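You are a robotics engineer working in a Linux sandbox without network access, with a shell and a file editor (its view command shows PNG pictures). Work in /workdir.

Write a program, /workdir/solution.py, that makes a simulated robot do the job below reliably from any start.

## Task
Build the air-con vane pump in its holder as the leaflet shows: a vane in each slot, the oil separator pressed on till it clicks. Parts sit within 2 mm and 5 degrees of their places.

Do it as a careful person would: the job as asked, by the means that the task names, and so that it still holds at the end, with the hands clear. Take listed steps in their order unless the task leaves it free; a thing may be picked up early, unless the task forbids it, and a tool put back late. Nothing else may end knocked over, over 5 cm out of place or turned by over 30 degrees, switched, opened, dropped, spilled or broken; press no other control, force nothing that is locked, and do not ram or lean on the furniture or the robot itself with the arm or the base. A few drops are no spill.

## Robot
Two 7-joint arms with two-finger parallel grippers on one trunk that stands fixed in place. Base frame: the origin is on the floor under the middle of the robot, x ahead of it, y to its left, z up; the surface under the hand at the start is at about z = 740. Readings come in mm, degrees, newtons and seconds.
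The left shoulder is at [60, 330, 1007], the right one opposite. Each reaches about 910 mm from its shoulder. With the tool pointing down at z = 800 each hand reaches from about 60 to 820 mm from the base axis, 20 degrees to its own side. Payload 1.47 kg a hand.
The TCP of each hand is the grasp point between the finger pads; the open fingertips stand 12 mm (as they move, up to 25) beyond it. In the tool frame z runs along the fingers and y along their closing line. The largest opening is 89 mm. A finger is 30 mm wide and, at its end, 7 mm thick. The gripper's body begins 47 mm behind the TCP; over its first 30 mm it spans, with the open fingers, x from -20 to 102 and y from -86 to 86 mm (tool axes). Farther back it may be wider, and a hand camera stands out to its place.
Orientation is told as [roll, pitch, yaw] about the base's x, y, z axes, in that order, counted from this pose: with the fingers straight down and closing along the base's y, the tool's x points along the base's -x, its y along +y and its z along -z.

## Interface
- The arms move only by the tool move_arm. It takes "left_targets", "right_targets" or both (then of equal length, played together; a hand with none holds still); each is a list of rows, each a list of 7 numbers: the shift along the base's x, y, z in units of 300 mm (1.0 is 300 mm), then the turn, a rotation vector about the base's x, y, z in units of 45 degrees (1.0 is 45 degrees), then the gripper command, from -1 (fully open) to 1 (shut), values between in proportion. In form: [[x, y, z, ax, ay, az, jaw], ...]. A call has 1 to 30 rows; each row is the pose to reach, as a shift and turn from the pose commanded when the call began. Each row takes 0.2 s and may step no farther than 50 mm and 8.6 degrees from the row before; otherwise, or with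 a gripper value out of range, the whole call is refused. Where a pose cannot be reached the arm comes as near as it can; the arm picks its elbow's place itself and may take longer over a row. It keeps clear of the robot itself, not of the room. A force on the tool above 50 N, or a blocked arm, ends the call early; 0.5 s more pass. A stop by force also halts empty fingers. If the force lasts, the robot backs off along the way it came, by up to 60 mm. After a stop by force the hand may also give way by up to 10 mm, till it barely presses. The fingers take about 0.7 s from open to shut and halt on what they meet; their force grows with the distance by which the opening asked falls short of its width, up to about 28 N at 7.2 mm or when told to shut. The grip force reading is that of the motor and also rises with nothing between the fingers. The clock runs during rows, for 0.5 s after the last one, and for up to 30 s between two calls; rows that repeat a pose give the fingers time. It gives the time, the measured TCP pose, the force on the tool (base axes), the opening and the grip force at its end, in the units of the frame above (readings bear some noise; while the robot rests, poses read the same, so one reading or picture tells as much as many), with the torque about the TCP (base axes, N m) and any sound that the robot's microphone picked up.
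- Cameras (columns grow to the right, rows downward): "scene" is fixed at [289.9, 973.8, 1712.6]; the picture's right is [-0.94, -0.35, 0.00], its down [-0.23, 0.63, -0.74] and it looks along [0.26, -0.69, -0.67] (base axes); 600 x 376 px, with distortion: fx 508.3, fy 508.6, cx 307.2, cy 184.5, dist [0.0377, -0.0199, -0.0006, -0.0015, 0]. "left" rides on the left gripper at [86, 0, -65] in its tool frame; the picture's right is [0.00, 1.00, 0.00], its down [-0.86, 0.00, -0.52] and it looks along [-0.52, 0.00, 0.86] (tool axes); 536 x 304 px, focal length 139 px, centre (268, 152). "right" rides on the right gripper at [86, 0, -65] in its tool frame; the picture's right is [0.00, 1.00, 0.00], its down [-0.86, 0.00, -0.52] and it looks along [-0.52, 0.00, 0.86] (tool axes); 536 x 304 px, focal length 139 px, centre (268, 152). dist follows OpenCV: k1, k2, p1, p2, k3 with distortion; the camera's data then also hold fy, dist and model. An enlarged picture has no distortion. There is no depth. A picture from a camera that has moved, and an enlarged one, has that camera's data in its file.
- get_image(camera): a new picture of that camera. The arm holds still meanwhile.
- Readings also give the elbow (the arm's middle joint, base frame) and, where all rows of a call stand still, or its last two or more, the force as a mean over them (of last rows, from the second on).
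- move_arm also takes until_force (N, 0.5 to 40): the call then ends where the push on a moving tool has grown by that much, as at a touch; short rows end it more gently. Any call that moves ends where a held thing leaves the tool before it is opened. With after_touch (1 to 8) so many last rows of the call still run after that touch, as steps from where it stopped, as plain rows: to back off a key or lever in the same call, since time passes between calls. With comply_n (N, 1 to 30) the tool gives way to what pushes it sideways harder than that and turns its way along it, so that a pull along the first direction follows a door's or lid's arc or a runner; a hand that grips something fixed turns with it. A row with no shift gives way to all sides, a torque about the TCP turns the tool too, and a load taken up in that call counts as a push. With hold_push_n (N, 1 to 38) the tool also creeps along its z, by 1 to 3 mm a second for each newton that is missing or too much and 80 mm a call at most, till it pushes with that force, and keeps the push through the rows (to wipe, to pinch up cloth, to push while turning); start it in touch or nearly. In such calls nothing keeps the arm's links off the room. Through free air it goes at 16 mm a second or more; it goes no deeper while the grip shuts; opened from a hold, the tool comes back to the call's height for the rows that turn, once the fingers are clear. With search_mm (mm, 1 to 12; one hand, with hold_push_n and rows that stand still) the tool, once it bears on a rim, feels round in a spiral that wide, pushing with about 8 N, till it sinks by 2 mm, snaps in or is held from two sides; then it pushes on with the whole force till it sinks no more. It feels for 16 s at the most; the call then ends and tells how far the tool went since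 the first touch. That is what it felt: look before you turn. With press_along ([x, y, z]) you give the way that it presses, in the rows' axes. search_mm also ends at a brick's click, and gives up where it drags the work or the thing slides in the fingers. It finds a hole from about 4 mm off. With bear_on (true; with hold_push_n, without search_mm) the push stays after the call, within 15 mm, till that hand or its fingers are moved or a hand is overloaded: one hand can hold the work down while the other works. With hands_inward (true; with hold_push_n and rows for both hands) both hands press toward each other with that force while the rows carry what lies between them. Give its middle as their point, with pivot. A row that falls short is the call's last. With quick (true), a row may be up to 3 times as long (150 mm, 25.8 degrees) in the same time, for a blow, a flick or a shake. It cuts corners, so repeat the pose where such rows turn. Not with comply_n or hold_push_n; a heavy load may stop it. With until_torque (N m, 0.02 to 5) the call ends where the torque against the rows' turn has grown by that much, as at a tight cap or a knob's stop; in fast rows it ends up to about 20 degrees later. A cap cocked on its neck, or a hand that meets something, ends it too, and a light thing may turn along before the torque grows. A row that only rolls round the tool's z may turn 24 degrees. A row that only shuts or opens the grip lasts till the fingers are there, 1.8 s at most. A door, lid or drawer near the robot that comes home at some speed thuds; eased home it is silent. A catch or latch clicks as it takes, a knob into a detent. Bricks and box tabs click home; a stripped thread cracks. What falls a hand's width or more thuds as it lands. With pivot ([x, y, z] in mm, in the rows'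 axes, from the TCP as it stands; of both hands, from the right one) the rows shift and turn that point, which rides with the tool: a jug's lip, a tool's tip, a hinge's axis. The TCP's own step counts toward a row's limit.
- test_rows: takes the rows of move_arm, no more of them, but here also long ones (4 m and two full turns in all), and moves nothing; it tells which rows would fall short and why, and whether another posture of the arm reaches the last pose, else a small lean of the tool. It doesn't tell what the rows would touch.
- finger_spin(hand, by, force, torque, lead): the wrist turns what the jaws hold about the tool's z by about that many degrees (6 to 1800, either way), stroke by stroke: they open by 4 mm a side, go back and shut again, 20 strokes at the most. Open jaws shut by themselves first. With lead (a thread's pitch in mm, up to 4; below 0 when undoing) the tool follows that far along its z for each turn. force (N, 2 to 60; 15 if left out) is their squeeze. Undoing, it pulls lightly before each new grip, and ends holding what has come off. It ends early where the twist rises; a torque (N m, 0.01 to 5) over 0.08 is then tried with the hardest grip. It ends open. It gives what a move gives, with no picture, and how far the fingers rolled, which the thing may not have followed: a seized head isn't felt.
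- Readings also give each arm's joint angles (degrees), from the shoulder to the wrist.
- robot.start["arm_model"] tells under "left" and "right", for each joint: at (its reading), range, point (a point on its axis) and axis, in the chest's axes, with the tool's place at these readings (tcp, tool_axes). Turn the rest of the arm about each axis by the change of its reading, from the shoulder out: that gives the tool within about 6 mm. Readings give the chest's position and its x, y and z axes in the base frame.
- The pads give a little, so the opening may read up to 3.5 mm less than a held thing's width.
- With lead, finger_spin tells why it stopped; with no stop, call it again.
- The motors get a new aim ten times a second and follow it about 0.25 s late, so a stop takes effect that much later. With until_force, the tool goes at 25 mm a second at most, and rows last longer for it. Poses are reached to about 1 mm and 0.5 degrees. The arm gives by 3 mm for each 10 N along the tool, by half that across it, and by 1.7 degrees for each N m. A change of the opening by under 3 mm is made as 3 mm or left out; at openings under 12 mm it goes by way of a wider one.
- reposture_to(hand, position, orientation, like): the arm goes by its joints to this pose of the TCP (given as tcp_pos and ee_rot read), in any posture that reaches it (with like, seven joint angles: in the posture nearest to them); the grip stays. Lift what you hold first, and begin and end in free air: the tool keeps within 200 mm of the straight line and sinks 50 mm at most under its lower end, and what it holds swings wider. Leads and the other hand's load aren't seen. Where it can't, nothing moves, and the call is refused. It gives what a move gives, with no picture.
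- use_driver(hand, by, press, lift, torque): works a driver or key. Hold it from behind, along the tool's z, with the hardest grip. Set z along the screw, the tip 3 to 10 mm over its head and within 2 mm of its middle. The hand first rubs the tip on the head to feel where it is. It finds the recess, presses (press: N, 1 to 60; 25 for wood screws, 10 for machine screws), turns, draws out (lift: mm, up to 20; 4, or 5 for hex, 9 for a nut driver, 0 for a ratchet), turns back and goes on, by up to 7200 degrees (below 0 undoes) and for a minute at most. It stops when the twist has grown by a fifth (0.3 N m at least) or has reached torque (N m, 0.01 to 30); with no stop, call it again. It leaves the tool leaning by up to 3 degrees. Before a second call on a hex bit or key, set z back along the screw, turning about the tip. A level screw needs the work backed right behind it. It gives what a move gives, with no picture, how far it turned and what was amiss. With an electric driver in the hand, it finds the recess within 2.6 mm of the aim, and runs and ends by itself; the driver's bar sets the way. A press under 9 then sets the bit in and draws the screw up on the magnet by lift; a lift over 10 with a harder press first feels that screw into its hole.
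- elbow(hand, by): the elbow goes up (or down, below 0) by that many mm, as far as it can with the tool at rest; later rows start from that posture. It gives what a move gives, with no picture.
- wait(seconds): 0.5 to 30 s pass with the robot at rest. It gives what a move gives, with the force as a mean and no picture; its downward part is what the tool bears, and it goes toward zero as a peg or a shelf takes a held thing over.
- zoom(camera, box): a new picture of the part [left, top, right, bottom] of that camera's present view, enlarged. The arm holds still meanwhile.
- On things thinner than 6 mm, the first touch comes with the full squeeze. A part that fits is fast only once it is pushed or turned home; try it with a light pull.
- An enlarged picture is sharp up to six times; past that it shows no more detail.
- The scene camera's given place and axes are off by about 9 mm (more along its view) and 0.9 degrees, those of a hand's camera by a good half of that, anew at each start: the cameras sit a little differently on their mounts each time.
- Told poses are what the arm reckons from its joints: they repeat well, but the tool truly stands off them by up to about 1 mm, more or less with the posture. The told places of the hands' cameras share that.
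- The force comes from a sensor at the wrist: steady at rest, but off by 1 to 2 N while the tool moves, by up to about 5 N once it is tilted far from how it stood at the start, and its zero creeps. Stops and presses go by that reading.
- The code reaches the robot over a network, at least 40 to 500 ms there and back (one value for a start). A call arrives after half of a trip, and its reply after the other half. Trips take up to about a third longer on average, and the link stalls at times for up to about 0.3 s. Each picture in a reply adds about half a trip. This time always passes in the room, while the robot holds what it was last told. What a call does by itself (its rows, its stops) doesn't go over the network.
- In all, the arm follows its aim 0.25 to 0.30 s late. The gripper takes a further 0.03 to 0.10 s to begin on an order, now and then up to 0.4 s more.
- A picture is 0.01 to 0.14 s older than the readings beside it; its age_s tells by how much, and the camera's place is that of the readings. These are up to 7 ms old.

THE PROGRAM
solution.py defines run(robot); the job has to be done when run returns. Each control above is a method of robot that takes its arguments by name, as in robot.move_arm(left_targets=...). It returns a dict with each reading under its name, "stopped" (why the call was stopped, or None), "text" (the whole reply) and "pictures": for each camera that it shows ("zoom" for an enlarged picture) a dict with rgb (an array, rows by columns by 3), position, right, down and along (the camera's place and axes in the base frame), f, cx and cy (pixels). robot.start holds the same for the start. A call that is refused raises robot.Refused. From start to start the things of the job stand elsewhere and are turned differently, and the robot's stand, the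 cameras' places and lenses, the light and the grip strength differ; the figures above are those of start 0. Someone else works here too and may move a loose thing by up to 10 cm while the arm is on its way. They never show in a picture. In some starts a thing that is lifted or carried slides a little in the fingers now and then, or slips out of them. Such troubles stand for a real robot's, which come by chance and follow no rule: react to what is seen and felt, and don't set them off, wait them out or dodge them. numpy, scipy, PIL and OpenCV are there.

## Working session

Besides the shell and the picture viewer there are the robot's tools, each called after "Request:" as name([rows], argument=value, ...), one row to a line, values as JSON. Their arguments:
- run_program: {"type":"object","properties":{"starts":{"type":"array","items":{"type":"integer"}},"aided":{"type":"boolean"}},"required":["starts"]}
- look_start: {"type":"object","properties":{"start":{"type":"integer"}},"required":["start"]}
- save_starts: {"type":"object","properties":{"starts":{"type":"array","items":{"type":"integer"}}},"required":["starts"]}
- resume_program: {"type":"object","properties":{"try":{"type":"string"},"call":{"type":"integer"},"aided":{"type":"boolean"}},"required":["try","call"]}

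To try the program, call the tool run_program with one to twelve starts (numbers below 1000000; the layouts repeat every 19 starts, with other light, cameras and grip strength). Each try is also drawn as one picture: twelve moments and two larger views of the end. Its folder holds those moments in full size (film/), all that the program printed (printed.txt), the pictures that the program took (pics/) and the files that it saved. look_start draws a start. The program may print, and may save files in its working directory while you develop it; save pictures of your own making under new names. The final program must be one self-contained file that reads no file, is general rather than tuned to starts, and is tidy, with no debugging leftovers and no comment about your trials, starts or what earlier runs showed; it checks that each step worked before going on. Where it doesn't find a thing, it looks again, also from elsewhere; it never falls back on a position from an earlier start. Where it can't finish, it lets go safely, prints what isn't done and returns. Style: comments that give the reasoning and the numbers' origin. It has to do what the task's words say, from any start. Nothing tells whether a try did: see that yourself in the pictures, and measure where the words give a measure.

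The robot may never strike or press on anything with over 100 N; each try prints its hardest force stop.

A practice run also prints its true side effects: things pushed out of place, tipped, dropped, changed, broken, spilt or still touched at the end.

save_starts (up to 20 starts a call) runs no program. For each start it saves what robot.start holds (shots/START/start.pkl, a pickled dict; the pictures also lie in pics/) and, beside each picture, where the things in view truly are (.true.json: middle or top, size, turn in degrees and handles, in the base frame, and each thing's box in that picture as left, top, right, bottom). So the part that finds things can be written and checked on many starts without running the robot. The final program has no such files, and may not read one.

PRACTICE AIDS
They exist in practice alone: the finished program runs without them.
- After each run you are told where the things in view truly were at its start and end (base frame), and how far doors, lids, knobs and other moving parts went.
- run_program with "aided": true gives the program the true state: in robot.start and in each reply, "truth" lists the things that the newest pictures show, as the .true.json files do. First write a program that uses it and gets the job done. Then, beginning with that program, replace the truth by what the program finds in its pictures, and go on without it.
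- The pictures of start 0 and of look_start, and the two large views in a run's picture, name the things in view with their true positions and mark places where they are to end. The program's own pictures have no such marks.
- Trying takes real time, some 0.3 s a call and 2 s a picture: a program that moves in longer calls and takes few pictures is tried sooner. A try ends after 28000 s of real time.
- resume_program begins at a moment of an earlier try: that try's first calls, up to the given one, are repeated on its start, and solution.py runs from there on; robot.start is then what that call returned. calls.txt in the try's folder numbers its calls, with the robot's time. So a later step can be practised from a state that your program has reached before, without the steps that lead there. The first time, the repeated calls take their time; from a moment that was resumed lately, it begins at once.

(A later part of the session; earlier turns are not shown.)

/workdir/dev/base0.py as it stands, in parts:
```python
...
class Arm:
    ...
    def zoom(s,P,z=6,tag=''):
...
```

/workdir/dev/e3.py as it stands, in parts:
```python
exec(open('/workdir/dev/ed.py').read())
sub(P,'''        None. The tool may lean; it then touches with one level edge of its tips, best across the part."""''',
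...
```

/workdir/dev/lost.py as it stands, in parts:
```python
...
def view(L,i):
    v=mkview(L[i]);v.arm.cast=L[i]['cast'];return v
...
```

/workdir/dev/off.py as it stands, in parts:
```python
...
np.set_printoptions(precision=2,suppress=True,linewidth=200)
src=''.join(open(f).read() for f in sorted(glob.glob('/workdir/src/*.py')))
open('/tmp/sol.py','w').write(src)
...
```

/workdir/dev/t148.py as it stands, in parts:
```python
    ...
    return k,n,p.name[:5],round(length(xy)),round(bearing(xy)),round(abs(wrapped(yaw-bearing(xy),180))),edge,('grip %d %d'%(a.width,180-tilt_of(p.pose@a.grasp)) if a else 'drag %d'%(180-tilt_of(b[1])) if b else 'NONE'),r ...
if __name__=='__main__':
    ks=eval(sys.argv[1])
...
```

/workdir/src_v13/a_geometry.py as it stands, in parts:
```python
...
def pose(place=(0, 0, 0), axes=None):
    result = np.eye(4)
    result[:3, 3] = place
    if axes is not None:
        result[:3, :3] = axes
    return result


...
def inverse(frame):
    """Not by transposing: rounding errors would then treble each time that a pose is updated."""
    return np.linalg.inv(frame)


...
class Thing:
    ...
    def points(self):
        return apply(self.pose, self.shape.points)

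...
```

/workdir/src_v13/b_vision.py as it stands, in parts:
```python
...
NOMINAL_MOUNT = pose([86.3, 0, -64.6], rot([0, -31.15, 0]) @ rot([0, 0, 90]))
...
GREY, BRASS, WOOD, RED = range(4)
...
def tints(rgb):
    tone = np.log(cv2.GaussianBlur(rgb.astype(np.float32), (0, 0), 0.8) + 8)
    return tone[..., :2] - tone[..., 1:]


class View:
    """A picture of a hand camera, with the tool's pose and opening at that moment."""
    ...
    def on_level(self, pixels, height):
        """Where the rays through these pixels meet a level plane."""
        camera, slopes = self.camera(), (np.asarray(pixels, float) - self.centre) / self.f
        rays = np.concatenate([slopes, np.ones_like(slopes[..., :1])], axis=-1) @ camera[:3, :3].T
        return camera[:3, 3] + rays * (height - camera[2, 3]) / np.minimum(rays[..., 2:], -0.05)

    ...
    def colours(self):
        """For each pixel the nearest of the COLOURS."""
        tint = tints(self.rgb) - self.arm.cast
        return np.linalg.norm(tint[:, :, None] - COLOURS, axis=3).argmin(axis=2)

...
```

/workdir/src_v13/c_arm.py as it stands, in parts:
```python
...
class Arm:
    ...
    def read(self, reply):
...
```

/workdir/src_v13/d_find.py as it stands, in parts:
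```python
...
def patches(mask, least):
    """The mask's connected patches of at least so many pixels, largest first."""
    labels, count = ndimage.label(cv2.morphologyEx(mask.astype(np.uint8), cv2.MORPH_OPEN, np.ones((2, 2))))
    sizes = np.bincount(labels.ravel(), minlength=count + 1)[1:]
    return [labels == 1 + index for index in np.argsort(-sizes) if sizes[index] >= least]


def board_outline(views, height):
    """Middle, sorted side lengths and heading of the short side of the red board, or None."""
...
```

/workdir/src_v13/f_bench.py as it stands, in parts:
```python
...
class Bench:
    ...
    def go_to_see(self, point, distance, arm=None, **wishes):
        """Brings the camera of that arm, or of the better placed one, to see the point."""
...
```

```bash
cd /workdir; cat runs/061_start200/calls.txt | cut -c1-110; ls runs/061_start200/pics | head -30; grep -n "def find_board" -A50 src/f_bench.py; grep -n "WOOD" src/*.py
```

```text
1 2.3 s reposture_to
2 3.6 s reposture_to
3 4.9 s reposture_to
4 6.1 s reposture_to
5 11.9 s move_arm
6 17.9 s move_arm
7 19.0 s wait
8 19.2 s zoom
9 21.3 s move_arm
10 22.5 s wait
11 22.7 s zoom
12 24.8 s move_arm
13 26.0 s wait
14 26.1 s zoom
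15 28.2 s move_arm
16 29.4 s wait
17 29.6 s zoom
18 31.7 s move_arm
19 32.9 s wait
20 33.1 s zoom
21 37.2 s move_arm
000_left.json
000_left.png
000_right.json
000_right.png
000_scene.json
000_scene.png
011_zoom.json
011_zoom.png
014_zoom.json
014_zoom.png
018_zoom.json
018_zoom.png
021_zoom.json
021_zoom.png
025_zoom.json
025_zoom.png
132:    def find_board(self):
133-        """The first pictures give a hint. From 350 mm over that, or else over other spots ahead,
134-        the whole board should be seen, at its true size."""
135-        height = TABLE_HEIGHT + BOARD_Z - TABLE_Z
136-        found = board_outline([View(self.robot.start["pictures"][arm.side], arm) for arm in self.arms], height)
137-        spots = [np.array([600.0, y, height]) for y in (0, 300, -150)]
138-        for _ in range(5):
139-            spot = spots[0] if found is None else found[0]
140-            spots = spots[1:] + spots[:1]
141-            self.set_site(pose(spot - [np.mean(BOARD_X), 0, BOARD_Z]), sure=False)
142-            arm = self.go_to_see(spot, 350, self.left, turn=200, lean=32, line=unit([0.15, 0, -1]))
143-            view = arm.look(box=[60, 25, 476, 261])
144-            found = board_outline([view], height)
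145-            if found and np.abs(found[1] - [np.ptp(BOARD_X), np.ptp(BOARD_Y)]).max() < 45:
146-                self.set_site(pose(found[0], rot([0, 0, found[2]])) @ pose([-np.mean(BOARD_X), 0, -BOARD_Z]))
147-                return
148-        raise Trouble("the red board isn't to be seen")
149-
150-    def calibrate(self, arm):
151-        """Measures the camera's true place on the tool, with the bare head as the mark: the head
152-        has to come out at one place, however the tool is turned and tilted."""
153-        views, centres, finger_views = [], [], []
154-        turns = (40, 130, 220, 310, 175)
155-        if arm.wrist_turn(arm.tool) > 175:
156-            turns = (310, 220, 130, 40, 175)
157-        for turn, distance, lean in zip(turns, (170, 230, 170, 200, 170), (0, -18, 32, 0, 18)):
158-            self.go_to_see(self.head.pose[:3, 3], distance, arm, turn=turn, lean=lean)
159-            finger_views.append(arm.look(apply(arm.tool, [[15, -52, 2], [15, 52, 2]]), 12))
160-            view = arm.look(self.head.points(), 16)
161-            seen = Thing("", HEAD, scan([view], HEAD, [self.head.pose], 27)[0][1])
162-            seen.pose = refine([view], [seen], [5, 5, 12, 0, 0, 0], reaches=(14, 10, 6, 4, 3, 2))[0]
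163-            seen.pose = best_turn([view], HEAD, seen.pose)
164-            seen.pose, share = refine([view], [seen], [2, 2, 4, 1, 1, 3])
165-            note("calib", arm.side, seen.pose[:3, 3], share)
166-            if share < 0.5:
167-                continue
168-            views.append(view)
169-            centres.append(apply(inverse(view.camera()), seen.pose[:3, 3]))
170-            # Linear first: tool @ (camera's place + centre as seen) = head, for each view.
171-            rows = [np.c_[one.tool[:3, :3], -np.eye(3)] for one in views] + [np.diag([0.05] * 3 + [0, 0, 0.4])]
172-            values = [-apply(one.tool @ NOMINAL_MOUNT, centre) for one, centre in zip(views, centres)]
173-            values.append([0, 0, 0, 0, 0, 0.4 * (TABLE_HEIGHT - TABLE_Z)])
174-            solution = np.linalg.lstsq(np.vstack(rows), np.concatenate(values), rcond=None)[0]
175-            arm.mount = shifted(NOMINAL_MOUNT, solution[:3])
176-            self.head.pose = pose(solution[3:], rot([0, 0, wrapped(bearing(seen.pose[:3, 0]), 180)]))
177-        if len(views) < 4:
178-            raise Trouble("the front head isn't to be seen in its holder")
179-        # What counts most is the middle between the fingers, so that is measured by itself and kept.
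180-        midway, first_mount, head = between_fingers(finger_views), arm.mount, self.head.pose
181-
182-        def mount(x):
src/b_vision.py:18:GREY, BRASS, WOOD, RED = range(4)
```

```bash
cd /workdir; python3 - <<'E'
from PIL import Image
import glob
fs=sorted(glob.glob('runs/061_start200/pics/*.png'))
W=400
ims=[Image.open(f).convert('RGB') for f in fs][:9]
sheet=Image.new('RGB',(3*W,230*((len(ims)+2)//3)))
for i,m in enumerate(ims): sheet.paste(m.resize((W,int(m.height*W/m.width))),(i%3*W,i//3*230))
sheet.save('/tmp/s200.png'); print(fs)
E
```

```text
['runs/061_start200/pics/000_left.png', 'runs/061_start200/pics/000_right.png', 'runs/061_start200/pics/000_scene.png', 'runs/061_start200/pics/011_zoom.png', 'runs/061_start200/pics/014_zoom.png', 'runs/061_start200/pics/018_zoom.png', 'runs/061_start200/pics/021_zoom.png', 'runs/061_start200/pics/025_zoom.png']
```

View /tmp/s200.png

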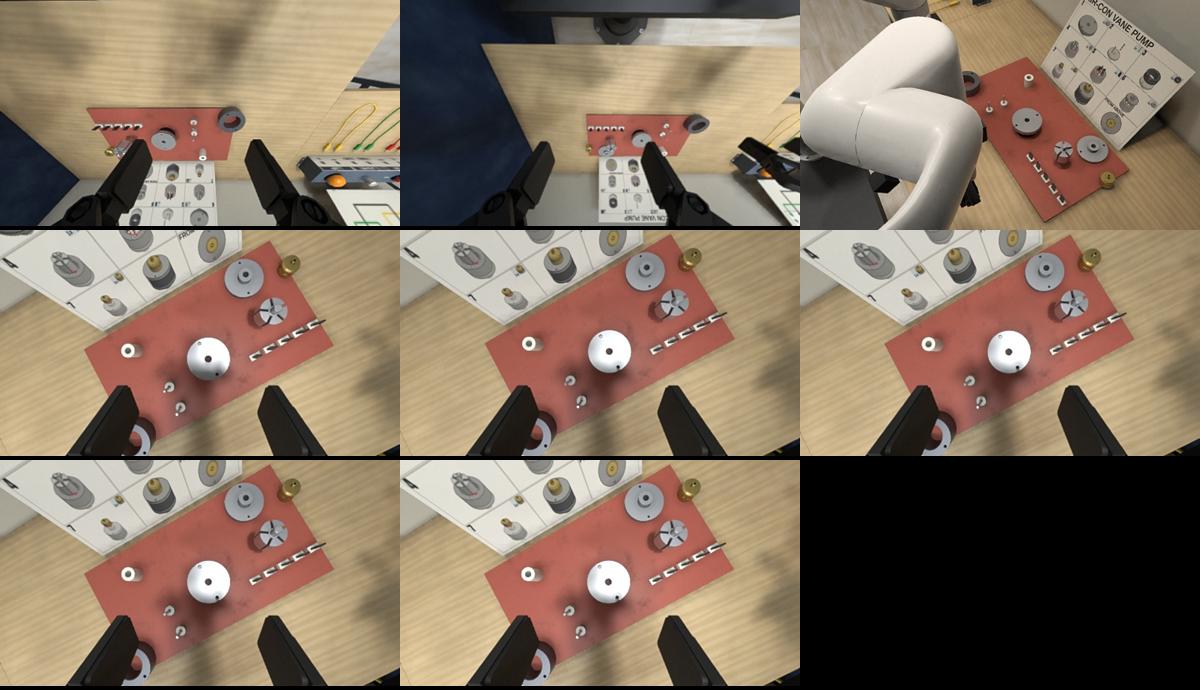

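```bash
cd /workdir; grep -n "def board_outline" -A32 src/*.py | cut -d- -f3- ; sed -n 14,112p src/b_vision.py; cat runs/061_start200/pics/014_zoom.json
```

```text
src/d_find.py:28:def board_outline(views, height):
    """Middle, sorted side lengths and heading of the short side of the red board, or None."""
    points = []
    for view in views:
        for patch in patches(view.colours() == RED, 300)[:3]:
            points.append(view.on_level(np.argwhere(patch)[:, ::-1], height)[:, :2])
    if not points:
        return None
    points = np.vstack(points)
    points = points[np.linalg.norm(points - np.median(points, axis=0), axis=1) < 480]
    if not len(points):
        return None
    middle, sides, angle = cv2.minAreaRect(points.astype(np.float32))
    return np.r_[middle, height], np.sort(sides), wrapped(angle + 90 * (sides[0] > sides[1]), 180)


def laid_down(shape, axes, point, height):
    """Pose of a shape with these axes whose middle is over the point and which rests at that height."""
    place = point - axes @ shape.middle
    return pose([place[0], place[1], height - (shape.points @ axes[2]).min()], axes)


def resting_poses(things, shape, view, pixel):
    """The ways in which the shape could lie where the view shows something at this pixel."""
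    eye = view.camera()[:3, 3]
    behind = first_hits(things, eye, unit(view.on_level(pixel, 0) - eye))
    spot = view.on_level(pixel, behind[2] + (4 if shape in SMALL else 20))
    radius = 0.9 * shape.middle[2] if shape in SMALL else shape.solids[0].radius
    ring = np.array([heading(angle) for angle in range(0, 360, 15)])
    grounds = first_hits(things, spot + max(radius, 16) * ring + 20 * UP, -UP)[:, 2]
    levels = {round(level) for level in np.percentile(grounds, (15, 50, 85), method="nearest")}
    if shape in SMALL:
        # These can also come to rest on top of a holder.
NEAR_THING, NEAR_CAMERA = np.cumsum(np.minimum(0.9 * 1.13 ** np.arange(52), 3.0)), np.arange(70, 140, 4.0)

# ln(R/G) and ln(G/B) of the steel parts, the separator, the table and the board, counted from
# grey; shade hardly changes them. The board also tells each camera's colour cast.
GREY, BRASS, WOOD, RED = range(4)
COLOURS = np.array([[0.0, 0.0], [0.15, 0.53], [0.13, 0.245], [0.555, 0.145]], np.float32)


def tints(rgb):
    tone = np.log(cv2.GaussianBlur(rgb.astype(np.float32), (0, 0), 0.8) + 8)
    return tone[..., :2] - tone[..., 1:]


class View:
    """A picture of a hand camera, with the tool's pose and opening at that moment."""

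    def __init__(self, picture, arm):
        self.rgb, self.f = picture["rgb"], picture["f"]
        self.centre = np.array([picture["cx"], picture["cy"]]) - 0.5
        self.arm, self.gap = arm, arm.gap
        # The camera's axes are told more finely than the tool's angles.
        axes = Rotation.from_matrix(np.c_[picture["right"], picture["down"], picture["along"]])
        self.tool = pose(arm.tool[:3, 3], axes.as_matrix() @ NOMINAL_MOUNT[:3, :3].T)
        # On a log scale an edge is as strong in the shade as in the light.
        self.tone = np.log(cv2.GaussianBlur(self.rgb.astype(np.float32), (0, 0), 0.7) + 25)
        self.slopes = [cv2.Sobel(self.tone, cv2.CV_32F, *order) / 8 for order in ((1, 0), (0, 1))]
        self.grain = max(float(np.median(np.linalg.norm(self.slopes[0], axis=2))), 0.006)
        self.edge_maps = {}

    def camera(self):
        return self.tool @ self.arm.mount

    def pixels(self, seen):
        """Columns and rows of points that are given in the camera's frame."""
        return self.centre + self.f * seen[..., :2] / np.maximum(seen[..., 2:], 1.0)

    def project(self, points):
        return self.pixels(apply(inverse(self.camera()), points))

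    def on_level(self, pixels, height):
        """Where the rays through these pixels meet a level plane."""
        camera, slopes = self.camera(), (np.asarray(pixels, float) - self.centre) / self.f
        rays = np.concatenate([slopes, np.ones_like(slopes[..., :1])], axis=-1) @ camera[:3, :3].T
        return camera[:3, 3] + rays * (height - camera[2, 3]) / np.minimum(rays[..., 2:], -0.05)

    def outline(self, things, above=0.0):
        """Mask of the pixels that these things cover with what they have above that height."""
        mask = np.zeros(self.rgb.shape[:2], np.uint8)
        for thing in things:
            for solid in thing.shape.solids:
                points = apply(thing.pose, solid.edges(3)[:, :3])
                seen = apply(inverse(self.camera()), np.maximum(points, [-np.inf, -np.inf, above]))
                pixels = self.pixels(seen[seen[:, 2] > OWN_HOUSING])
                if len(pixels) and points[:, 2].max() > above:
                    cv2.fillConvexPoly(mask, cv2.convexHull(np.round(pixels).astype(np.int32)), 1)
        return mask > 0

    def colours(self):
        """For each pixel the nearest of the COLOURS."""
        tint = tints(self.rgb) - self.arm.cast
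        return np.linalg.norm(tint[:, :, None] - COLOURS, axis=3).argmin(axis=2)

    def specks(self, size):
        """Mask of the pixels that differ by over 14 % from most others in a square of that size.
        It shows a pin, which mirrors the board's red, and a vane that is seen end on."""
        ground = np.log(cv2.medianBlur(self.rgb, size) + 25.0)
        return np.abs(self.tone - ground).max(axis=2) > 0.14

    def inside(self, pixels, border=4):
        return ((pixels > border) & (pixels < PICTURE - 1 - border)).all(axis=-1)

    def edge_map(self, tolerance):
        """For eight directions: whether an edge of that direction lies near each pixel."""
        if tolerance not in self.edge_maps:
            across = [heading(22.5 * k) for k in range(8)]
            slope = np.array([np.linalg.norm(self.slopes[0] * n[0] + self.slopes[1] * n[1], axis=2)
                              for n in across], np.float32)
            strength = slope ** 2 / (slope ** 2 + (5 * self.grain) ** 2) * (slope / (slope.max(axis=0) + 1e-6)) ** 6
            self.edge_maps[tolerance] = ndimage.gaussian_filter(
                ndimage.maximum_filter(strength, (1, tolerance, tolerance)), (0, tolerance / 3, tolerance / 3))
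        return self.edge_maps[tolerance]

    def edge_strength(self, pixels, normals):
        """From 0 to 1: the steepest slope along each normal, within 2 pixels."""
        line = (pixels[:, None] + np.arange(-2, 2.1, 0.5)[:, None] * normals[:, None]).astype(np.float32)
        slope = sum(cv2.remap(self.slopes[k], line[..., 0], line[..., 1], cv2.INTER_LINEAR) * normals[:, None, k, None]
                    for k in (0, 1))
        slope = np.linalg.norm(slope, axis=2).max(axis=1)
        return slope ** 2 / (slope ** 2 + (4 * self.grain) ** 2)

    def nearest_edges(self, pixels, normals, reach):
        """Looks along each normal for the picture's edge: how far off it is, and how clear."""
        steps = np.arange(-reach - 2, reach + 2.01, 0.5)
        line = pixels[:, None] + steps[None, :, None] * normals[:, None]
        along = normals[:, None, ::-1] * [1, -1]
        profile = 0
        for aside in (-1.5, 0, 1.5):
            where = (line + aside * along).astype(np.float32)
            profile = profile + cv2.remap(self.tone, where[..., 0], where[..., 1], cv2.INTER_LINEAR,
{"position": [646.8, 45.9, 1100.7], "right": [-0.4901, -0.8703, -0.049], "down": [-0.8709, 0.4913, -0.0138], "along": [0.036, 0.0359, -0.9987], "f": 178.8, "cx": 268.0, "cy": 163.6, "age_s": 0.12}
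```

```bash
cd /workdir; cat > dev/t156.py <<'E'
import glob,json,sys,types
from PIL import Image
exec(''.join(open(f).read() for f in sorted(glob.glob('/workdir/src/*.py'))))
np.set_printoptions(precision=3,suppress=True)
def load(f):
    p=json.load(open(f[:-3]+'json')); p['rgb']=np.array(Image.open(f).convert('RGB'))
    cam=pose(p['position'],Rotation.from_matrix(np.c_[p['right'],p['down'],p['along']]).as_matrix())
    arm=types.SimpleNamespace(tool=cam@inverse(NOMINAL_MOUNT),gap=88.8,mount=NOMINAL_MOUNT,cast=np.zeros(2,np.float32))
    return View(p,arm)
if __name__=='__main__':
  for r in sorted(glob.glob('/workdir/runs/*/pics')):
    fs=sorted(glob.glob(r+'/*zoom.png'))
    if not fs: continue
    v=load(fs[0]); f=board_outline([v],752)
    red=v.colours()==RED; t=tints(v.rgb)
    print(r[-17:-5],np.round(f[0]),np.round(f[1]),round(f[2],1),'red',np.median(t[red],axis=0),'wood',np.median(t[~red&(t[...,1]>0.15)],axis=0),[int(p.sum()) for p in patches(red,300)[:4]])
    if '200' in r: Image.fromarray(np.where(red[...,None],[0,0,255],v.rgb).astype(np.uint8)).save('/tmp/m.png')
E
python3 dev/t156.py | tail -22; grep -n "cast" src/*.py; grep -n "def patches" -A12 src/*.py
```

```text
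059_start192 [623.  88. 752.] [300. 545.] 0.0 red [0.552 0.118] wood [0.144 0.245] [36004]
059_start195 [661.  -3. 752.] [325. 573.] 1.6 red [0.556 0.158] wood [0.146 0.275] [35868, 494]
060_start162 [669.  33. 752.] [294. 538.] 0.2 red [0.439 0.08 ] wood [0.028 0.208] [30605]
060_start165 [625.  79. 752.] [309. 557.] 0.3 red [0.546 0.15 ] wood [0.128 0.267] [34890]
060_start172 [723.  84. 752.] [293. 537.] -0.3 red [0.56  0.186] wood [0.154 0.316] [32824]
060_start180 [723. 142. 752.] [297. 544.] 0.7 red [0.542 0.152] wood [0.129 0.275] [33954, 652]
060_start183 [625.  40. 752.] [294. 537.] 0.2 red [0.534 0.172] wood [0.114 0.289] [32737]
060_start186 [659. -12. 752.] [317. 548.] -0.4 red [0.546 0.133] wood [0.148 0.267] [35972]
060_start187 [616. 100. 752.] [327. 579.] -0.2 red [0.579 0.178] wood [0.162 0.305] [37434, 384]
060_start192 [624.  88. 752.] [299. 545.] 0.1 red [0.552 0.118] wood [0.145 0.245] [35996]
060_start193 [677.  38. 752.] [297. 541.] -0.3 red [0.562 0.123] wood [0.157 0.263] [33893]
060_start195 [661.  -3. 752.] [325. 573.] 1.6 red [0.555 0.158] wood [0.146 0.276] [35698, 488]
061_start197 [627. -41. 752.] [305. 583.] 0.1 red [0.554 0.13 ] wood [0.141 0.262] [35709, 576]
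061_start198 [681. -42. 752.] [299. 554.] -0.2 red [0.571 0.151] wood [0.166 0.287] [32680, 419]
061_start199 [730. 138. 752.] [310. 567.] 0.2 red [0.524 0.099] wood [0.112 0.224] [36737, 449]
061_start200 [675.  50. 752.] [313. 601.] -0.1 red [0.52  0.124] wood [0.116 0.251] [36513, 425]
061_start201 [680.  46. 752.] [310. 570.] 0.2 red [0.575 0.142] wood [0.16  0.262] [38406]
061_start202 [622.  30. 752.] [293. 534.] 0.4 red [0.504 0.14 ] wood [0.092 0.244] [32095]
061_start203 [615.  88. 752.] [305. 538.] 0.5 red [0.55  0.144] wood [0.139 0.271] [33148]
061_start204 [622. -19. 752.] [304. 554.] 0.3 red [0.497 0.059] wood [0.088 0.173] [37472]
061_start205 [671. -18. 752.] [312. 544.] 0.0 red [0.576 0.17 ] wood [0.174 0.3  ] [35092]
061_start206 [615. 110. 752.] [326. 581.] 0.1 red [0.559 0.15 ] wood [0.148 0.279] [37004, 466]
src/b_vision.py:17:# grey; shade hardly changes them. The board also tells each camera's colour cast.
src/b_vision.py:73:        tint = tints(self.rgb) - self.arm.cast
src/c_arm.py:34:        self.mount, self.cast = NOMINAL_MOUNT, np.zeros(2, np.float32)
src/f_bench.py:197:        arm.cast = np.median(tint, axis=0) - COLOURS[RED]
src/f_bench.py:199:             self.head.pose[:3, 3], bearing(self.head.pose[:3, 0]), share, arm.cast)
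src/d_find.py:21:def patches(mask, least):
src/d_find.py-22-    """The mask's connected patches of at least so many pixels, largest first."""
src/d_find.py-23-    labels, count = ndimage.label(cv2.morphologyEx(mask.astype(np.uint8), cv2.MORPH_OPEN, np.ones((2, 2))))
src/d_find.py-24-    sizes = np.bincount(labels.ravel(), minlength=count + 1)[1:]
src/d_find.py-25-    return [labels == 1 + index for index in np.argsort(-sizes) if sizes[index] >= least]
src/d_find.py-26-
src/d_find.py-27-
src/d_find.py-28-def board_outline(views, height):
src/d_find.py-29-    """Middle, sorted side lengths and heading of the short side of the red board, or None."""
src/d_find.py-30-    points = []
src/d_find.py-31-    for view in views:
src/d_find.py-32-        for patch in patches(view.colours() == RED, 300)[:3]:
src/d_find.py-33-            points.append(view.on_level(np.argwhere(patch)[:, ::-1], height)[:, :2])
```

View /tmp/m.png

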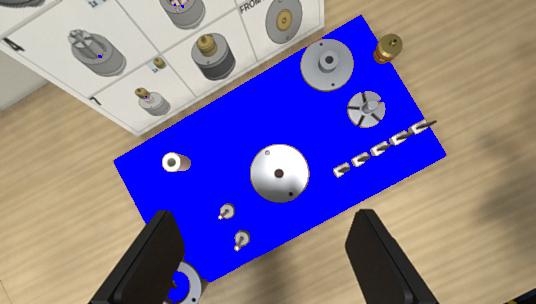

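```bash
cd /workdir && sed -n 1,120p src/d_find.py && sed -n 110,175p src/f_bench.py && cat dev/t156.py
```

```text
# ------------------------------------------------------------------------------------------------
# Recognising loose parts
# ------------------------------------------------------------------------------------------------

# The turns from upright in which each part can lie at rest. The separator can also lie on its
# nipple and shoulder.
RESTING = {PIN: [(90, 0, 0), (0, 0, 0)], CYLINDER: [(0, 0, 0)], ROTOR: [(0, 0, 0), (90, 0, 0)],
           VANE: [(90, 0, 0), (0, 90, 0), (0, 0, 0)], PLATE: [(0, 0, 0)],
           SEPARATOR: [(0, 0, 0), (90, 0, 0), (148, 0, 0)]}
SMALL = (PIN, VANE)
# A small part that lies loose mirrors the ground, so that its outline agrees by this much less.
DULL_OUTLINE = 0.14


def tilt_of(frame):
    return angle_between(frame[:3, 2], UP)


def patches(mask, least):
    """The mask's connected patches of at least so many pixels, largest first."""
    labels, count = ndimage.label(cv2.morphologyEx(mask.astype(np.uint8), cv2.MORPH_OPEN, np.ones((2, 2))))
    sizes = np.bincount(labels.ravel(), minlength=count + 1)[1:]
    return [labels == 1 + index for index in np.argsort(-sizes) if sizes[index] >= least]


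def board_outline(views, height):
    """Middle, sorted side lengths and heading of the short side of the red board, or None."""
    points = []
    for view in views:
        for patch in patches(view.colours() == RED, 300)[:3]:
            points.append(view.on_level(np.argwhere(patch)[:, ::-1], height)[:, :2])
    if not points:
        return None
    points = np.vstack(points)
    points = points[np.linalg.norm(points - np.median(points, axis=0), axis=1) < 480]
    if not len(points):
        return None
    middle, sides, angle = cv2.minAreaRect(points.astype(np.float32))
    return np.r_[middle, height], np.sort(sides), wrapped(angle + 90 * (sides[0] > sides[1]), 180)


def laid_down(shape, axes, point, height):
    """Pose of a shape with these axes whose middle is over the point and which rests at that height."""
    place = point - axes @ shape.middle
    return pose([place[0], place[1], height - (shape.points @ axes[2]).min()], axes)


def resting_poses(things, shape, view, pixel):
    """The ways in which the shape could lie where the view shows something at this pixel."""
    eye = view.camera()[:3, 3]
    behind = first_hits(things, eye, unit(view.on_level(pixel, 0) - eye))
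    spot = view.on_level(pixel, behind[2] + (4 if shape in SMALL else 20))
    radius = 0.9 * shape.middle[2] if shape in SMALL else shape.solids[0].radius
    ring = np.array([heading(angle) for angle in range(0, 360, 15)])
    grounds = first_hits(things, spot + max(radius, 16) * ring + 20 * UP, -UP)[:, 2]
    levels = {round(level) for level in np.percentile(grounds, (15, 50, 85), method="nearest")}
    if shape in SMALL:
        # These can also come to rest on top of a holder.
        levels.add(round(first_hits(things, spot + 6 * ring + 20 * UP, -UP)[:, 2].max()))
    options = []
    for turn in RESTING[shape]:
        yaws = range(0, 180 if shape in SMALL else 360, 15) if any(turn) or shape is VANE else [0]
        options += [(rot([0, 0, yaw]) @ rot(turn), level) for yaw in yaws for level in levels]
    # A part may also lean on a step, which then lies between one and two radii from its low side.
    if shape in SMALL:
        for way, step, low in zip(ring, grounds - np.roll(grounds, 12), np.roll(grounds, 12)):
            if 3 < step < 1.2 * radius:
                lean = np.degrees(np.arcsin(step / (1.7 * radius)))
                options.append((rot([0, 0, bearing(way) + 90]) @ rot([90 - lean, 0, 0]), low))
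    elif shape is not ROTOR and 3 < np.ptp(grounds):
        step = min(np.ptp(grounds), BOARD_Z - TABLE_Z)
        uphill = unit((np.minimum(grounds, grounds.min() + step) - grounds.min()) @ ring)
        options.append((rot(np.degrees(np.arcsin(step / (1.35 * radius))) * np.cross(uphill, UP)), grounds.min()))
    # The top of a pin or vane that stands on the pump shows against the board beyond it.
    if shape in SMALL:
        sight = np.array([view.on_level(pixel, behind[2] + height) for height in range(30, 170, 8)])
        under = first_hits(things, sight, -UP)[:, 2]
        for level in {round(level) for level in under[sight[:, 2] - under < 2 * shape.middle[2]]} - levels:
            options += [(rot([0, 0, yaw]), level) for yaw in (range(0, 180, 15) if shape is VANE else [0])]
    frames = []
    for axes, level in options:
        frame = laid_down(shape, axes, spot, level)
        # Mostly the top faces stand out: the bright sides mirror the board.
        seen_at = (apply(frame, shape.middle)[2] + apply(frame, shape.points)[:, 2].max()) / 2
        frames.append(laid_down(shape, axes, view.on_level(pixel, seen_at), level))
    return frames


def landed(shape, frame, eye, things):
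    """The frame, slid along the line of sight to where the shape first touches something."""
    ray = unit(apply(frame, shape.middle) - eye)
    thing = Thing("", shape, shifted(frame, -70 * ray))
    for _ in range(12):
        room = clearance(thing, things)
        if room < 0.5:
            break
        thing.pose = shifted(thing.pose, (room + 0.5) * ray)
    return thing.pose


def leaning_poses(things, ground, shape, view, pixel):
    """Against the pump, a holder or the leaflet, a part can lean in any way. Gives the ways that
    suit the view best."""
    eye, frames = view.camera()[:3, 3], []
    point = first_hits(things + ground, eye, unit(view.on_level(pixel, 0) - eye))
    for tilt in range(0, 91 if shape in SMALL else 181 if shape in (ROTOR, SEPARATOR) else 61, 15):
        ways = np.linspace(0, 360, int(22 * np.sin(np.radians(tilt))) + 1, endpoint=False)
        for way, roll in itertools.product(ways, range(0, 180, 30) if shape is VANE else [0]):
            axes = rot([0, 0, way]) @ rot([tilt, 0, 0]) @ rot([0, 0, roll])
            frames.append(landed(shape, pose(point - axes @ shape.middle, axes), eye, things + ground))
    found = scan([view], shape, frames, shape.size, things, step=3.0)[:60 if shape is VANE else 20]
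    return [landed(shape, frame, eye, things + ground) for _, frame in found]


def right_way_round(views, frame, others):
    """The rotor's body fits either way round. Its shaft is 22 mm longer at the lower end."""
    def long_end(way):
        shares = []
                tool = pose(point - (distance + farther) * ray - axes @ arm.mount[:3, 3], axes)
                if arm.reaches(tool):
                    options.append((angle_between(ray, line) + 0.3 * abs(leaning - lean) + 0.4 * farther
                                    + 0.12 * abs(arm.wrist_turn(tool) - turn), tool))
        for cost, tool in sorted(options, key=lambda option: option[0]):
            if self.headroom(arm, tool) >= 0 and clearance(gripper(tool, WIDEST), self.room) > 20:
                return cost, tool
        return np.inf, None

    def go_to_see(self, point, distance, arm=None, **wishes):
        """Brings the camera of that arm, or of the better placed one, to see the point."""
        choices = [(*self.viewpoint(one, point, distance, **wishes), one) for one in ([arm] if arm else self.arms)]
        _, tool, arm = min(choices, key=lambda choice: choice[0] + 0.1 * length(point - choice[2].shoulder))
        if tool is None:
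            raise Trouble("no camera gets there")
        self.engage(arm)
        self.travel(arm, tool)
        arm.open_to(WIDEST)
        return arm

    # Finding things

    def find_board(self):
        """The first pictures give a hint. From 350 mm over that, or else over other spots ahead,
        the whole board should be seen, at its true size."""
        height = TABLE_HEIGHT + BOARD_Z - TABLE_Z
        found = board_outline([View(self.robot.start["pictures"][arm.side], arm) for arm in self.arms], height)
        spots = [np.array([600.0, y, height]) for y in (0, 300, -150)]
        for _ in range(5):
            spot = spots[0] if found is None else found[0]
            spots = spots[1:] + spots[:1]
            self.set_site(pose(spot - [np.mean(BOARD_X), 0, BOARD_Z]), sure=False)
            arm = self.go_to_see(spot, 350, self.left, turn=200, lean=32, line=unit([0.15, 0, -1]))
            view = arm.look(box=[60, 25, 476, 261])
            found = board_outline([view], height)
            if found and np.abs(found[1] - [np.ptp(BOARD_X), np.ptp(BOARD_Y)]).max() < 45:
                self.set_site(pose(found[0], rot([0, 0, found[2]])) @ pose([-np.mean(BOARD_X), 0, -BOARD_Z]))
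                return
        raise Trouble("the red board isn't to be seen")

    def calibrate(self, arm):
        """Measures the camera's true place on the tool, with the bare head as the mark: the head
        has to come out at one place, however the tool is turned and tilted."""
        views, centres, finger_views = [], [], []
        turns = (40, 130, 220, 310, 175)
        if arm.wrist_turn(arm.tool) > 175:
            turns = (310, 220, 130, 40, 175)
        for turn, distance, lean in zip(turns, (170, 230, 170, 200, 170), (0, -18, 32, 0, 18)):
            self.go_to_see(self.head.pose[:3, 3], distance, arm, turn=turn, lean=lean)
            finger_views.append(arm.look(apply(arm.tool, [[15, -52, 2], [15, 52, 2]]), 12))
            view = arm.look(self.head.points(), 16)
            seen = Thing("", HEAD, scan([view], HEAD, [self.head.pose], 27)[0][1])
            seen.pose = refine([view], [seen], [5, 5, 12, 0, 0, 0], reaches=(14, 10, 6, 4, 3, 2))[0]
            seen.pose = best_turn([view], HEAD, seen.pose)
            seen.pose, share = refine([view], [seen], [2, 2, 4, 1, 1, 3])
            note("calib", arm.side, seen.pose[:3, 3], share)
            if share < 0.5:
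                continue
            views.append(view)
            centres.append(apply(inverse(view.camera()), seen.pose[:3, 3]))
            # Linear first: tool @ (camera's place + centre as seen) = head, for each view.
            rows = [np.c_[one.tool[:3, :3], -np.eye(3)] for one in views] + [np.diag([0.05] * 3 + [0, 0, 0.4])]
            values = [-apply(one.tool @ NOMINAL_MOUNT, centre) for one, centre in zip(views, centres)]
            values.append([0, 0, 0, 0, 0, 0.4 * (TABLE_HEIGHT - TABLE_Z)])
            solution = np.linalg.lstsq(np.vstack(rows), np.concatenate(values), rcond=None)[0]
            arm.mount = shifted(NOMINAL_MOUNT, solution[:3])
import glob,json,sys,types
from PIL import Image
exec(''.join(open(f).read() for f in sorted(glob.glob('/workdir/src/*.py'))))
np.set_printoptions(precision=3,suppress=True)
def load(f):
    p=json.load(open(f[:-3]+'json')); p['rgb']=np.array(Image.open(f).convert('RGB'))
    cam=pose(p['position'],Rotation.from_matrix(np.c_[p['right'],p['down'],p['along']]).as_matrix())
    arm=types.SimpleNamespace(tool=cam@inverse(NOMINAL_MOUNT),gap=88.8,mount=NOMINAL_MOUNT,cast=np.zeros(2,np.float32))
    return View(p,arm)
if __name__=='__main__':
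  for r in sorted(glob.glob('/workdir/runs/*/pics')):
    fs=sorted(glob.glob(r+'/*zoom.png'))
    if not fs: continue
    v=load(fs[0]); f=board_outline([v],752)
    red=v.colours()==RED; t=tints(v.rgb)
    print(r[-17:-5],np.round(f[0]),np.round(f[1]),round(f[2],1),'red',np.median(t[red],axis=0),'wood',np.median(t[~red&(t[...,1]>0.15)],axis=0),[int(p.sum()) for p in patches(red,300)[:4]])
    if '200' in r: Image.fromarray(np.where(red[...,None],[0,0,255],v.rgb).astype(np.uint8)).save('/tmp/m.png')
```

```bash
cd /workdir && cat dev/ed.py && python3 - <<'E'
exec(open('/workdir/dev/ed.py').read())
import re
p='/workdir/src/d_find.py'; s=open(p).read()
old='''        for patch in patches(view.colours() == RED, 300)[:3]:
            points.append(view.on_level(np.argwhere(patch)[:, ::-1], height)[:, :2])
'''
new='''        # The fingers can cut the board into pieces. Specks of red beside it are its mirror images
        # in bright metal.
        pieces = patches(view.colours() == RED, 300)[:3]
        points += [view.on_level(np.argwhere(piece)[:, ::-1], height)[:, :2] for piece in pieces
                   if piece.sum() > 0.1 * pieces[0].sum()]
'''
assert old in s; open(p,'w').write(s.replace(old,new))
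p='/workdir/src/f_bench.py'; s=open(p).read()
old='''        for _ in range(5):
            spot = spots[0] if found is None else found[0]
'''
new='''        for turn in (200, 170, 230, 200, 170):
            spot = spots[0] if found is None else found[0]
'''
assert old in s; s=s.replace(old,new)
old="arm = self.go_to_see(spot, 350, self.left, turn=200, lean=32"
assert old in s; s=s.replace(old,"arm = self.go_to_see(spot, 350, self.left, turn=turn, lean=32")
open(p,'w').write(s)
E
python3 dev/t156.py | awk '{print $1,$2,$3,$4,$5,$6,$7,$8}' | tail -70
```

```text
def sub(f,a,b,n=1):
    f='/workdir/'+f; s=open(f).read(); assert a in s,(f,a); open(f,'w').write(s.replace(a,b,n))
def between(f,a,b,new):
    f='/workdir/'+f; s=open(f).read(); i=s.index(a); j=s.index(b,i) if b else len(s); open(f,'w').write(s[:i]+new+s[j:])
A,B,C,D,P,F,G=['src/'+n+'.py' for n in 'a_geometry b_vision c_arm d_find e_plan f_bench g_job'.split()]
053_start180 [723. 143. 752.] [298. 545.] 0.7 red
054_start180 [642. 132. 752.] [ 90. 210.] -14.9
055_start187 [625. 90. 752.] [308. 557.] -0.3 red
055_start188 [622. 84. 752.] [298. 542.] -0.3 red
055_start189 [617. -54. 752.] [298. 549.] -0.0 red
055_start190 [666. 98. 752.] [300. 549.] -0.4 red
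055_start191 [719. 93. 752.] [291. 534.] -0.1 red
055_start192 [623. 89. 752.] [300. 546.] 0.1 red
055_start193 [677. 38. 752.] [297. 542.] -0.3 red
055_start194 [716. 93. 752.] [314. 538.] 0.4 red
055_start195 [661. -13. 752.] [323. 557.] 0.9 red
055_start196 [623. 92. 752.] [299. 547.] -0.3 red
056_start181 [673. 41. 752.] [297. 544.] -0.6 red
056_start182 [678. 39. 752.] [299. 551.] 0.0 red
056_start184 [623. 88. 752.] [305. 551.] -0.2 red
056_start185 [625. -6. 752.] [301. 549.] 0.2 red
056_start188 [622. 84. 752.] [297. 542.] -0.2 red
056_start189 [617. -55. 752.] [299. 548.] 0.1 red
057_start162 [669. 33. 752.] [293. 539.] 0.2 red
057_start180 [723. 143. 752.] [297. 545.] 0.7 red
057_start183 [625. 40. 752.] [295. 536.] 0.1 red
057_start186 [657. -12. 752.] [320. 549.] -0.5 red
057_start187 [625. 90. 752.] [308. 558.] -0.3 red
057_start192 [623. 88. 752.] [300. 545.] 0.1 red
057_start193 [677. 38. 752.] [297. 542.] -0.3 red
057_start195 [660. -13. 752.] [323. 556.] 0.9 red
058_start162 [669. 33. 752.] [293. 539.] 0.2 red
058_start180 [723. 142. 752.] [297. 544.] 0.7 red
058_start182 [678. 40. 752.] [299. 551.] -0.0 red
058_start183 [626. 39. 752.] [294. 536.] 0.2 red
058_start184 [624. 88. 752.] [304. 551.] -0.3 red
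058_start185 [625. -6. 752.] [301. 549.] 0.2 red
058_start186 [659. -12. 752.] [317. 549.] -0.4 red
058_start187 [625. 90. 752.] [309. 558.] -0.4 red
058_start192 [624. 88. 752.] [299. 545.] 0.1 red
058_start195 [659. -13. 752.] [324. 556.] 0.9 red
059_start162 [669. 33. 752.] [293. 538.] 0.2 red
059_start180 [723. 142. 752.] [297. 545.] 0.7 red
059_start182 [678. 39. 752.] [299. 550.] 0.0 red
059_start183 [626. 40. 752.] [296. 536.] 0.0 red
059_start184 [618. 88. 752.] [315. 552.] -0.3 red
059_start185 [625. -7. 752.] [300. 548.] 0.2 red
059_start186 [657. -13. 752.] [321. 550.] -0.4 red
059_start187 [625. 90. 752.] [309. 558.] -0.4 red
059_start192 [623. 88. 752.] [300. 545.] 0.0 red
059_start195 [660. -14. 752.] [324. 555.] 0.9 red
060_start162 [669. 33. 752.] [294. 538.] 0.2 red
060_start165 [625. 79. 752.] [309. 557.] 0.3 red
060_start172 [723. 84. 752.] [293. 537.] -0.3 red
060_start180 [723. 142. 752.] [297. 544.] 0.7 red
060_start183 [625. 40. 752.] [294. 537.] 0.2 red
060_start186 [659. -12. 752.] [317. 548.] -0.4 red
060_start187 [625. 90. 752.] [309. 558.] -0.4 red
060_start192 [624. 88. 752.] [299. 545.] 0.1 red
060_start193 [677. 38. 752.] [297. 541.] -0.3 red
060_start195 [659. -13. 752.] [324. 556.] 0.9 red
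061_start197 [628. -55. 752.] [305. 556.] 0.5 red
061_start198 [681. -48. 752.] [299. 542.] -0.2 red
061_start199 [730. 138. 752.] [310. 567.] 0.2 red
061_start200 [675. 35. 752.] [313. 572.] -0.0 red
061_start201 [680. 46. 752.] [310. 570.] 0.2 red
061_start202 [622. 30. 752.] [293. 534.] 0.4 red
061_start203 [615. 88. 752.] [305. 538.] 0.5 red
061_start204 [622. -19. 752.] [304. 554.] 0.3 red
061_start205 [671. -18. 752.] [312. 544.] 0.0 red
061_start206 [624. 97. 752.] [307. 556.] -0.3 red
```

```bash
cd /workdir && python3 dev/t156.py | tr -d '[]' | awk '{print $1,$5,$6}' | sort -k3 -n | (head -30; echo ...; cat | tail -8); python3 dev/t156.py | tr -d '[]' | awk '{print $1,$5,$6}' | sort -k3 -n | tail -8;  python3 dev/t156.py | tr -d '[]' | awk '{print $1,$5,$6}' | sort -k2 -n | tail -8; grep -n "BOARD_X\s*=\|BOARD_X, " src/*.py
```

```text
054_start180 90. 210.
055_start191 291. 534.
061_start202 293. 534.
057_start183 295. 536.
058_start183 294. 536.
059_start183 296. 536.
060_start172 293. 537.
060_start183 294. 537.
055_start194 314. 538.
059_start162 293. 538.
060_start162 294. 538.
061_start203 305. 538.
057_start162 293. 539.
058_start162 293. 539.
060_start193 297. 541.
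055_start188 298. 542.
055_start193 297. 542.
056_start188 297. 542.
057_start193 297. 542.
061_start198 299. 542.
056_start181 297. 544.
058_start180 297. 544.
060_start180 297. 544.
061_start205 312. 544.
053_start180 298. 545.
057_start180 297. 545.
057_start192 300. 545.
058_start192 299. 545.
059_start180 297. 545.
059_start192 300. 545.
...
060_start165 309. 557.
057_start187 308. 558.
058_start187 309. 558.
059_start187 309. 558.
060_start187 309. 558.
061_start199 310. 567.
061_start201 310. 570.
061_start200 313. 572.
060_start186 317. 548.
057_start186 320. 549.
059_start186 321. 550.
055_start195 323. 557.
057_start195 323. 556.
058_start195 324. 556.
059_start195 324. 555.
060_start195 324. 556.
src/a_geometry.py:213:BOARD_X, BOARD_Y = (-120.0, 180.0), (-275.0, 275.0)
src/a_geometry.py:275:BOARD_BOX = Box(BOARD_X, BOARD_Y, (TABLE_Z, BOARD_Z))
```

```bash
cd /workdir && python3 dev/final.py && cp -r src src_v14 && cp solution.py dev/final_v14.py && md5sum solution.py && wc -l solution.py && python3 -c "import ast;ast.parse(open('solution.py').read())"
```

```text
unused global WOOD
2443 lines; over 120: 0 longest 120
2bc021b141a4e48fcac3251bb5203e4f  solution.py
2442 solution.py
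```

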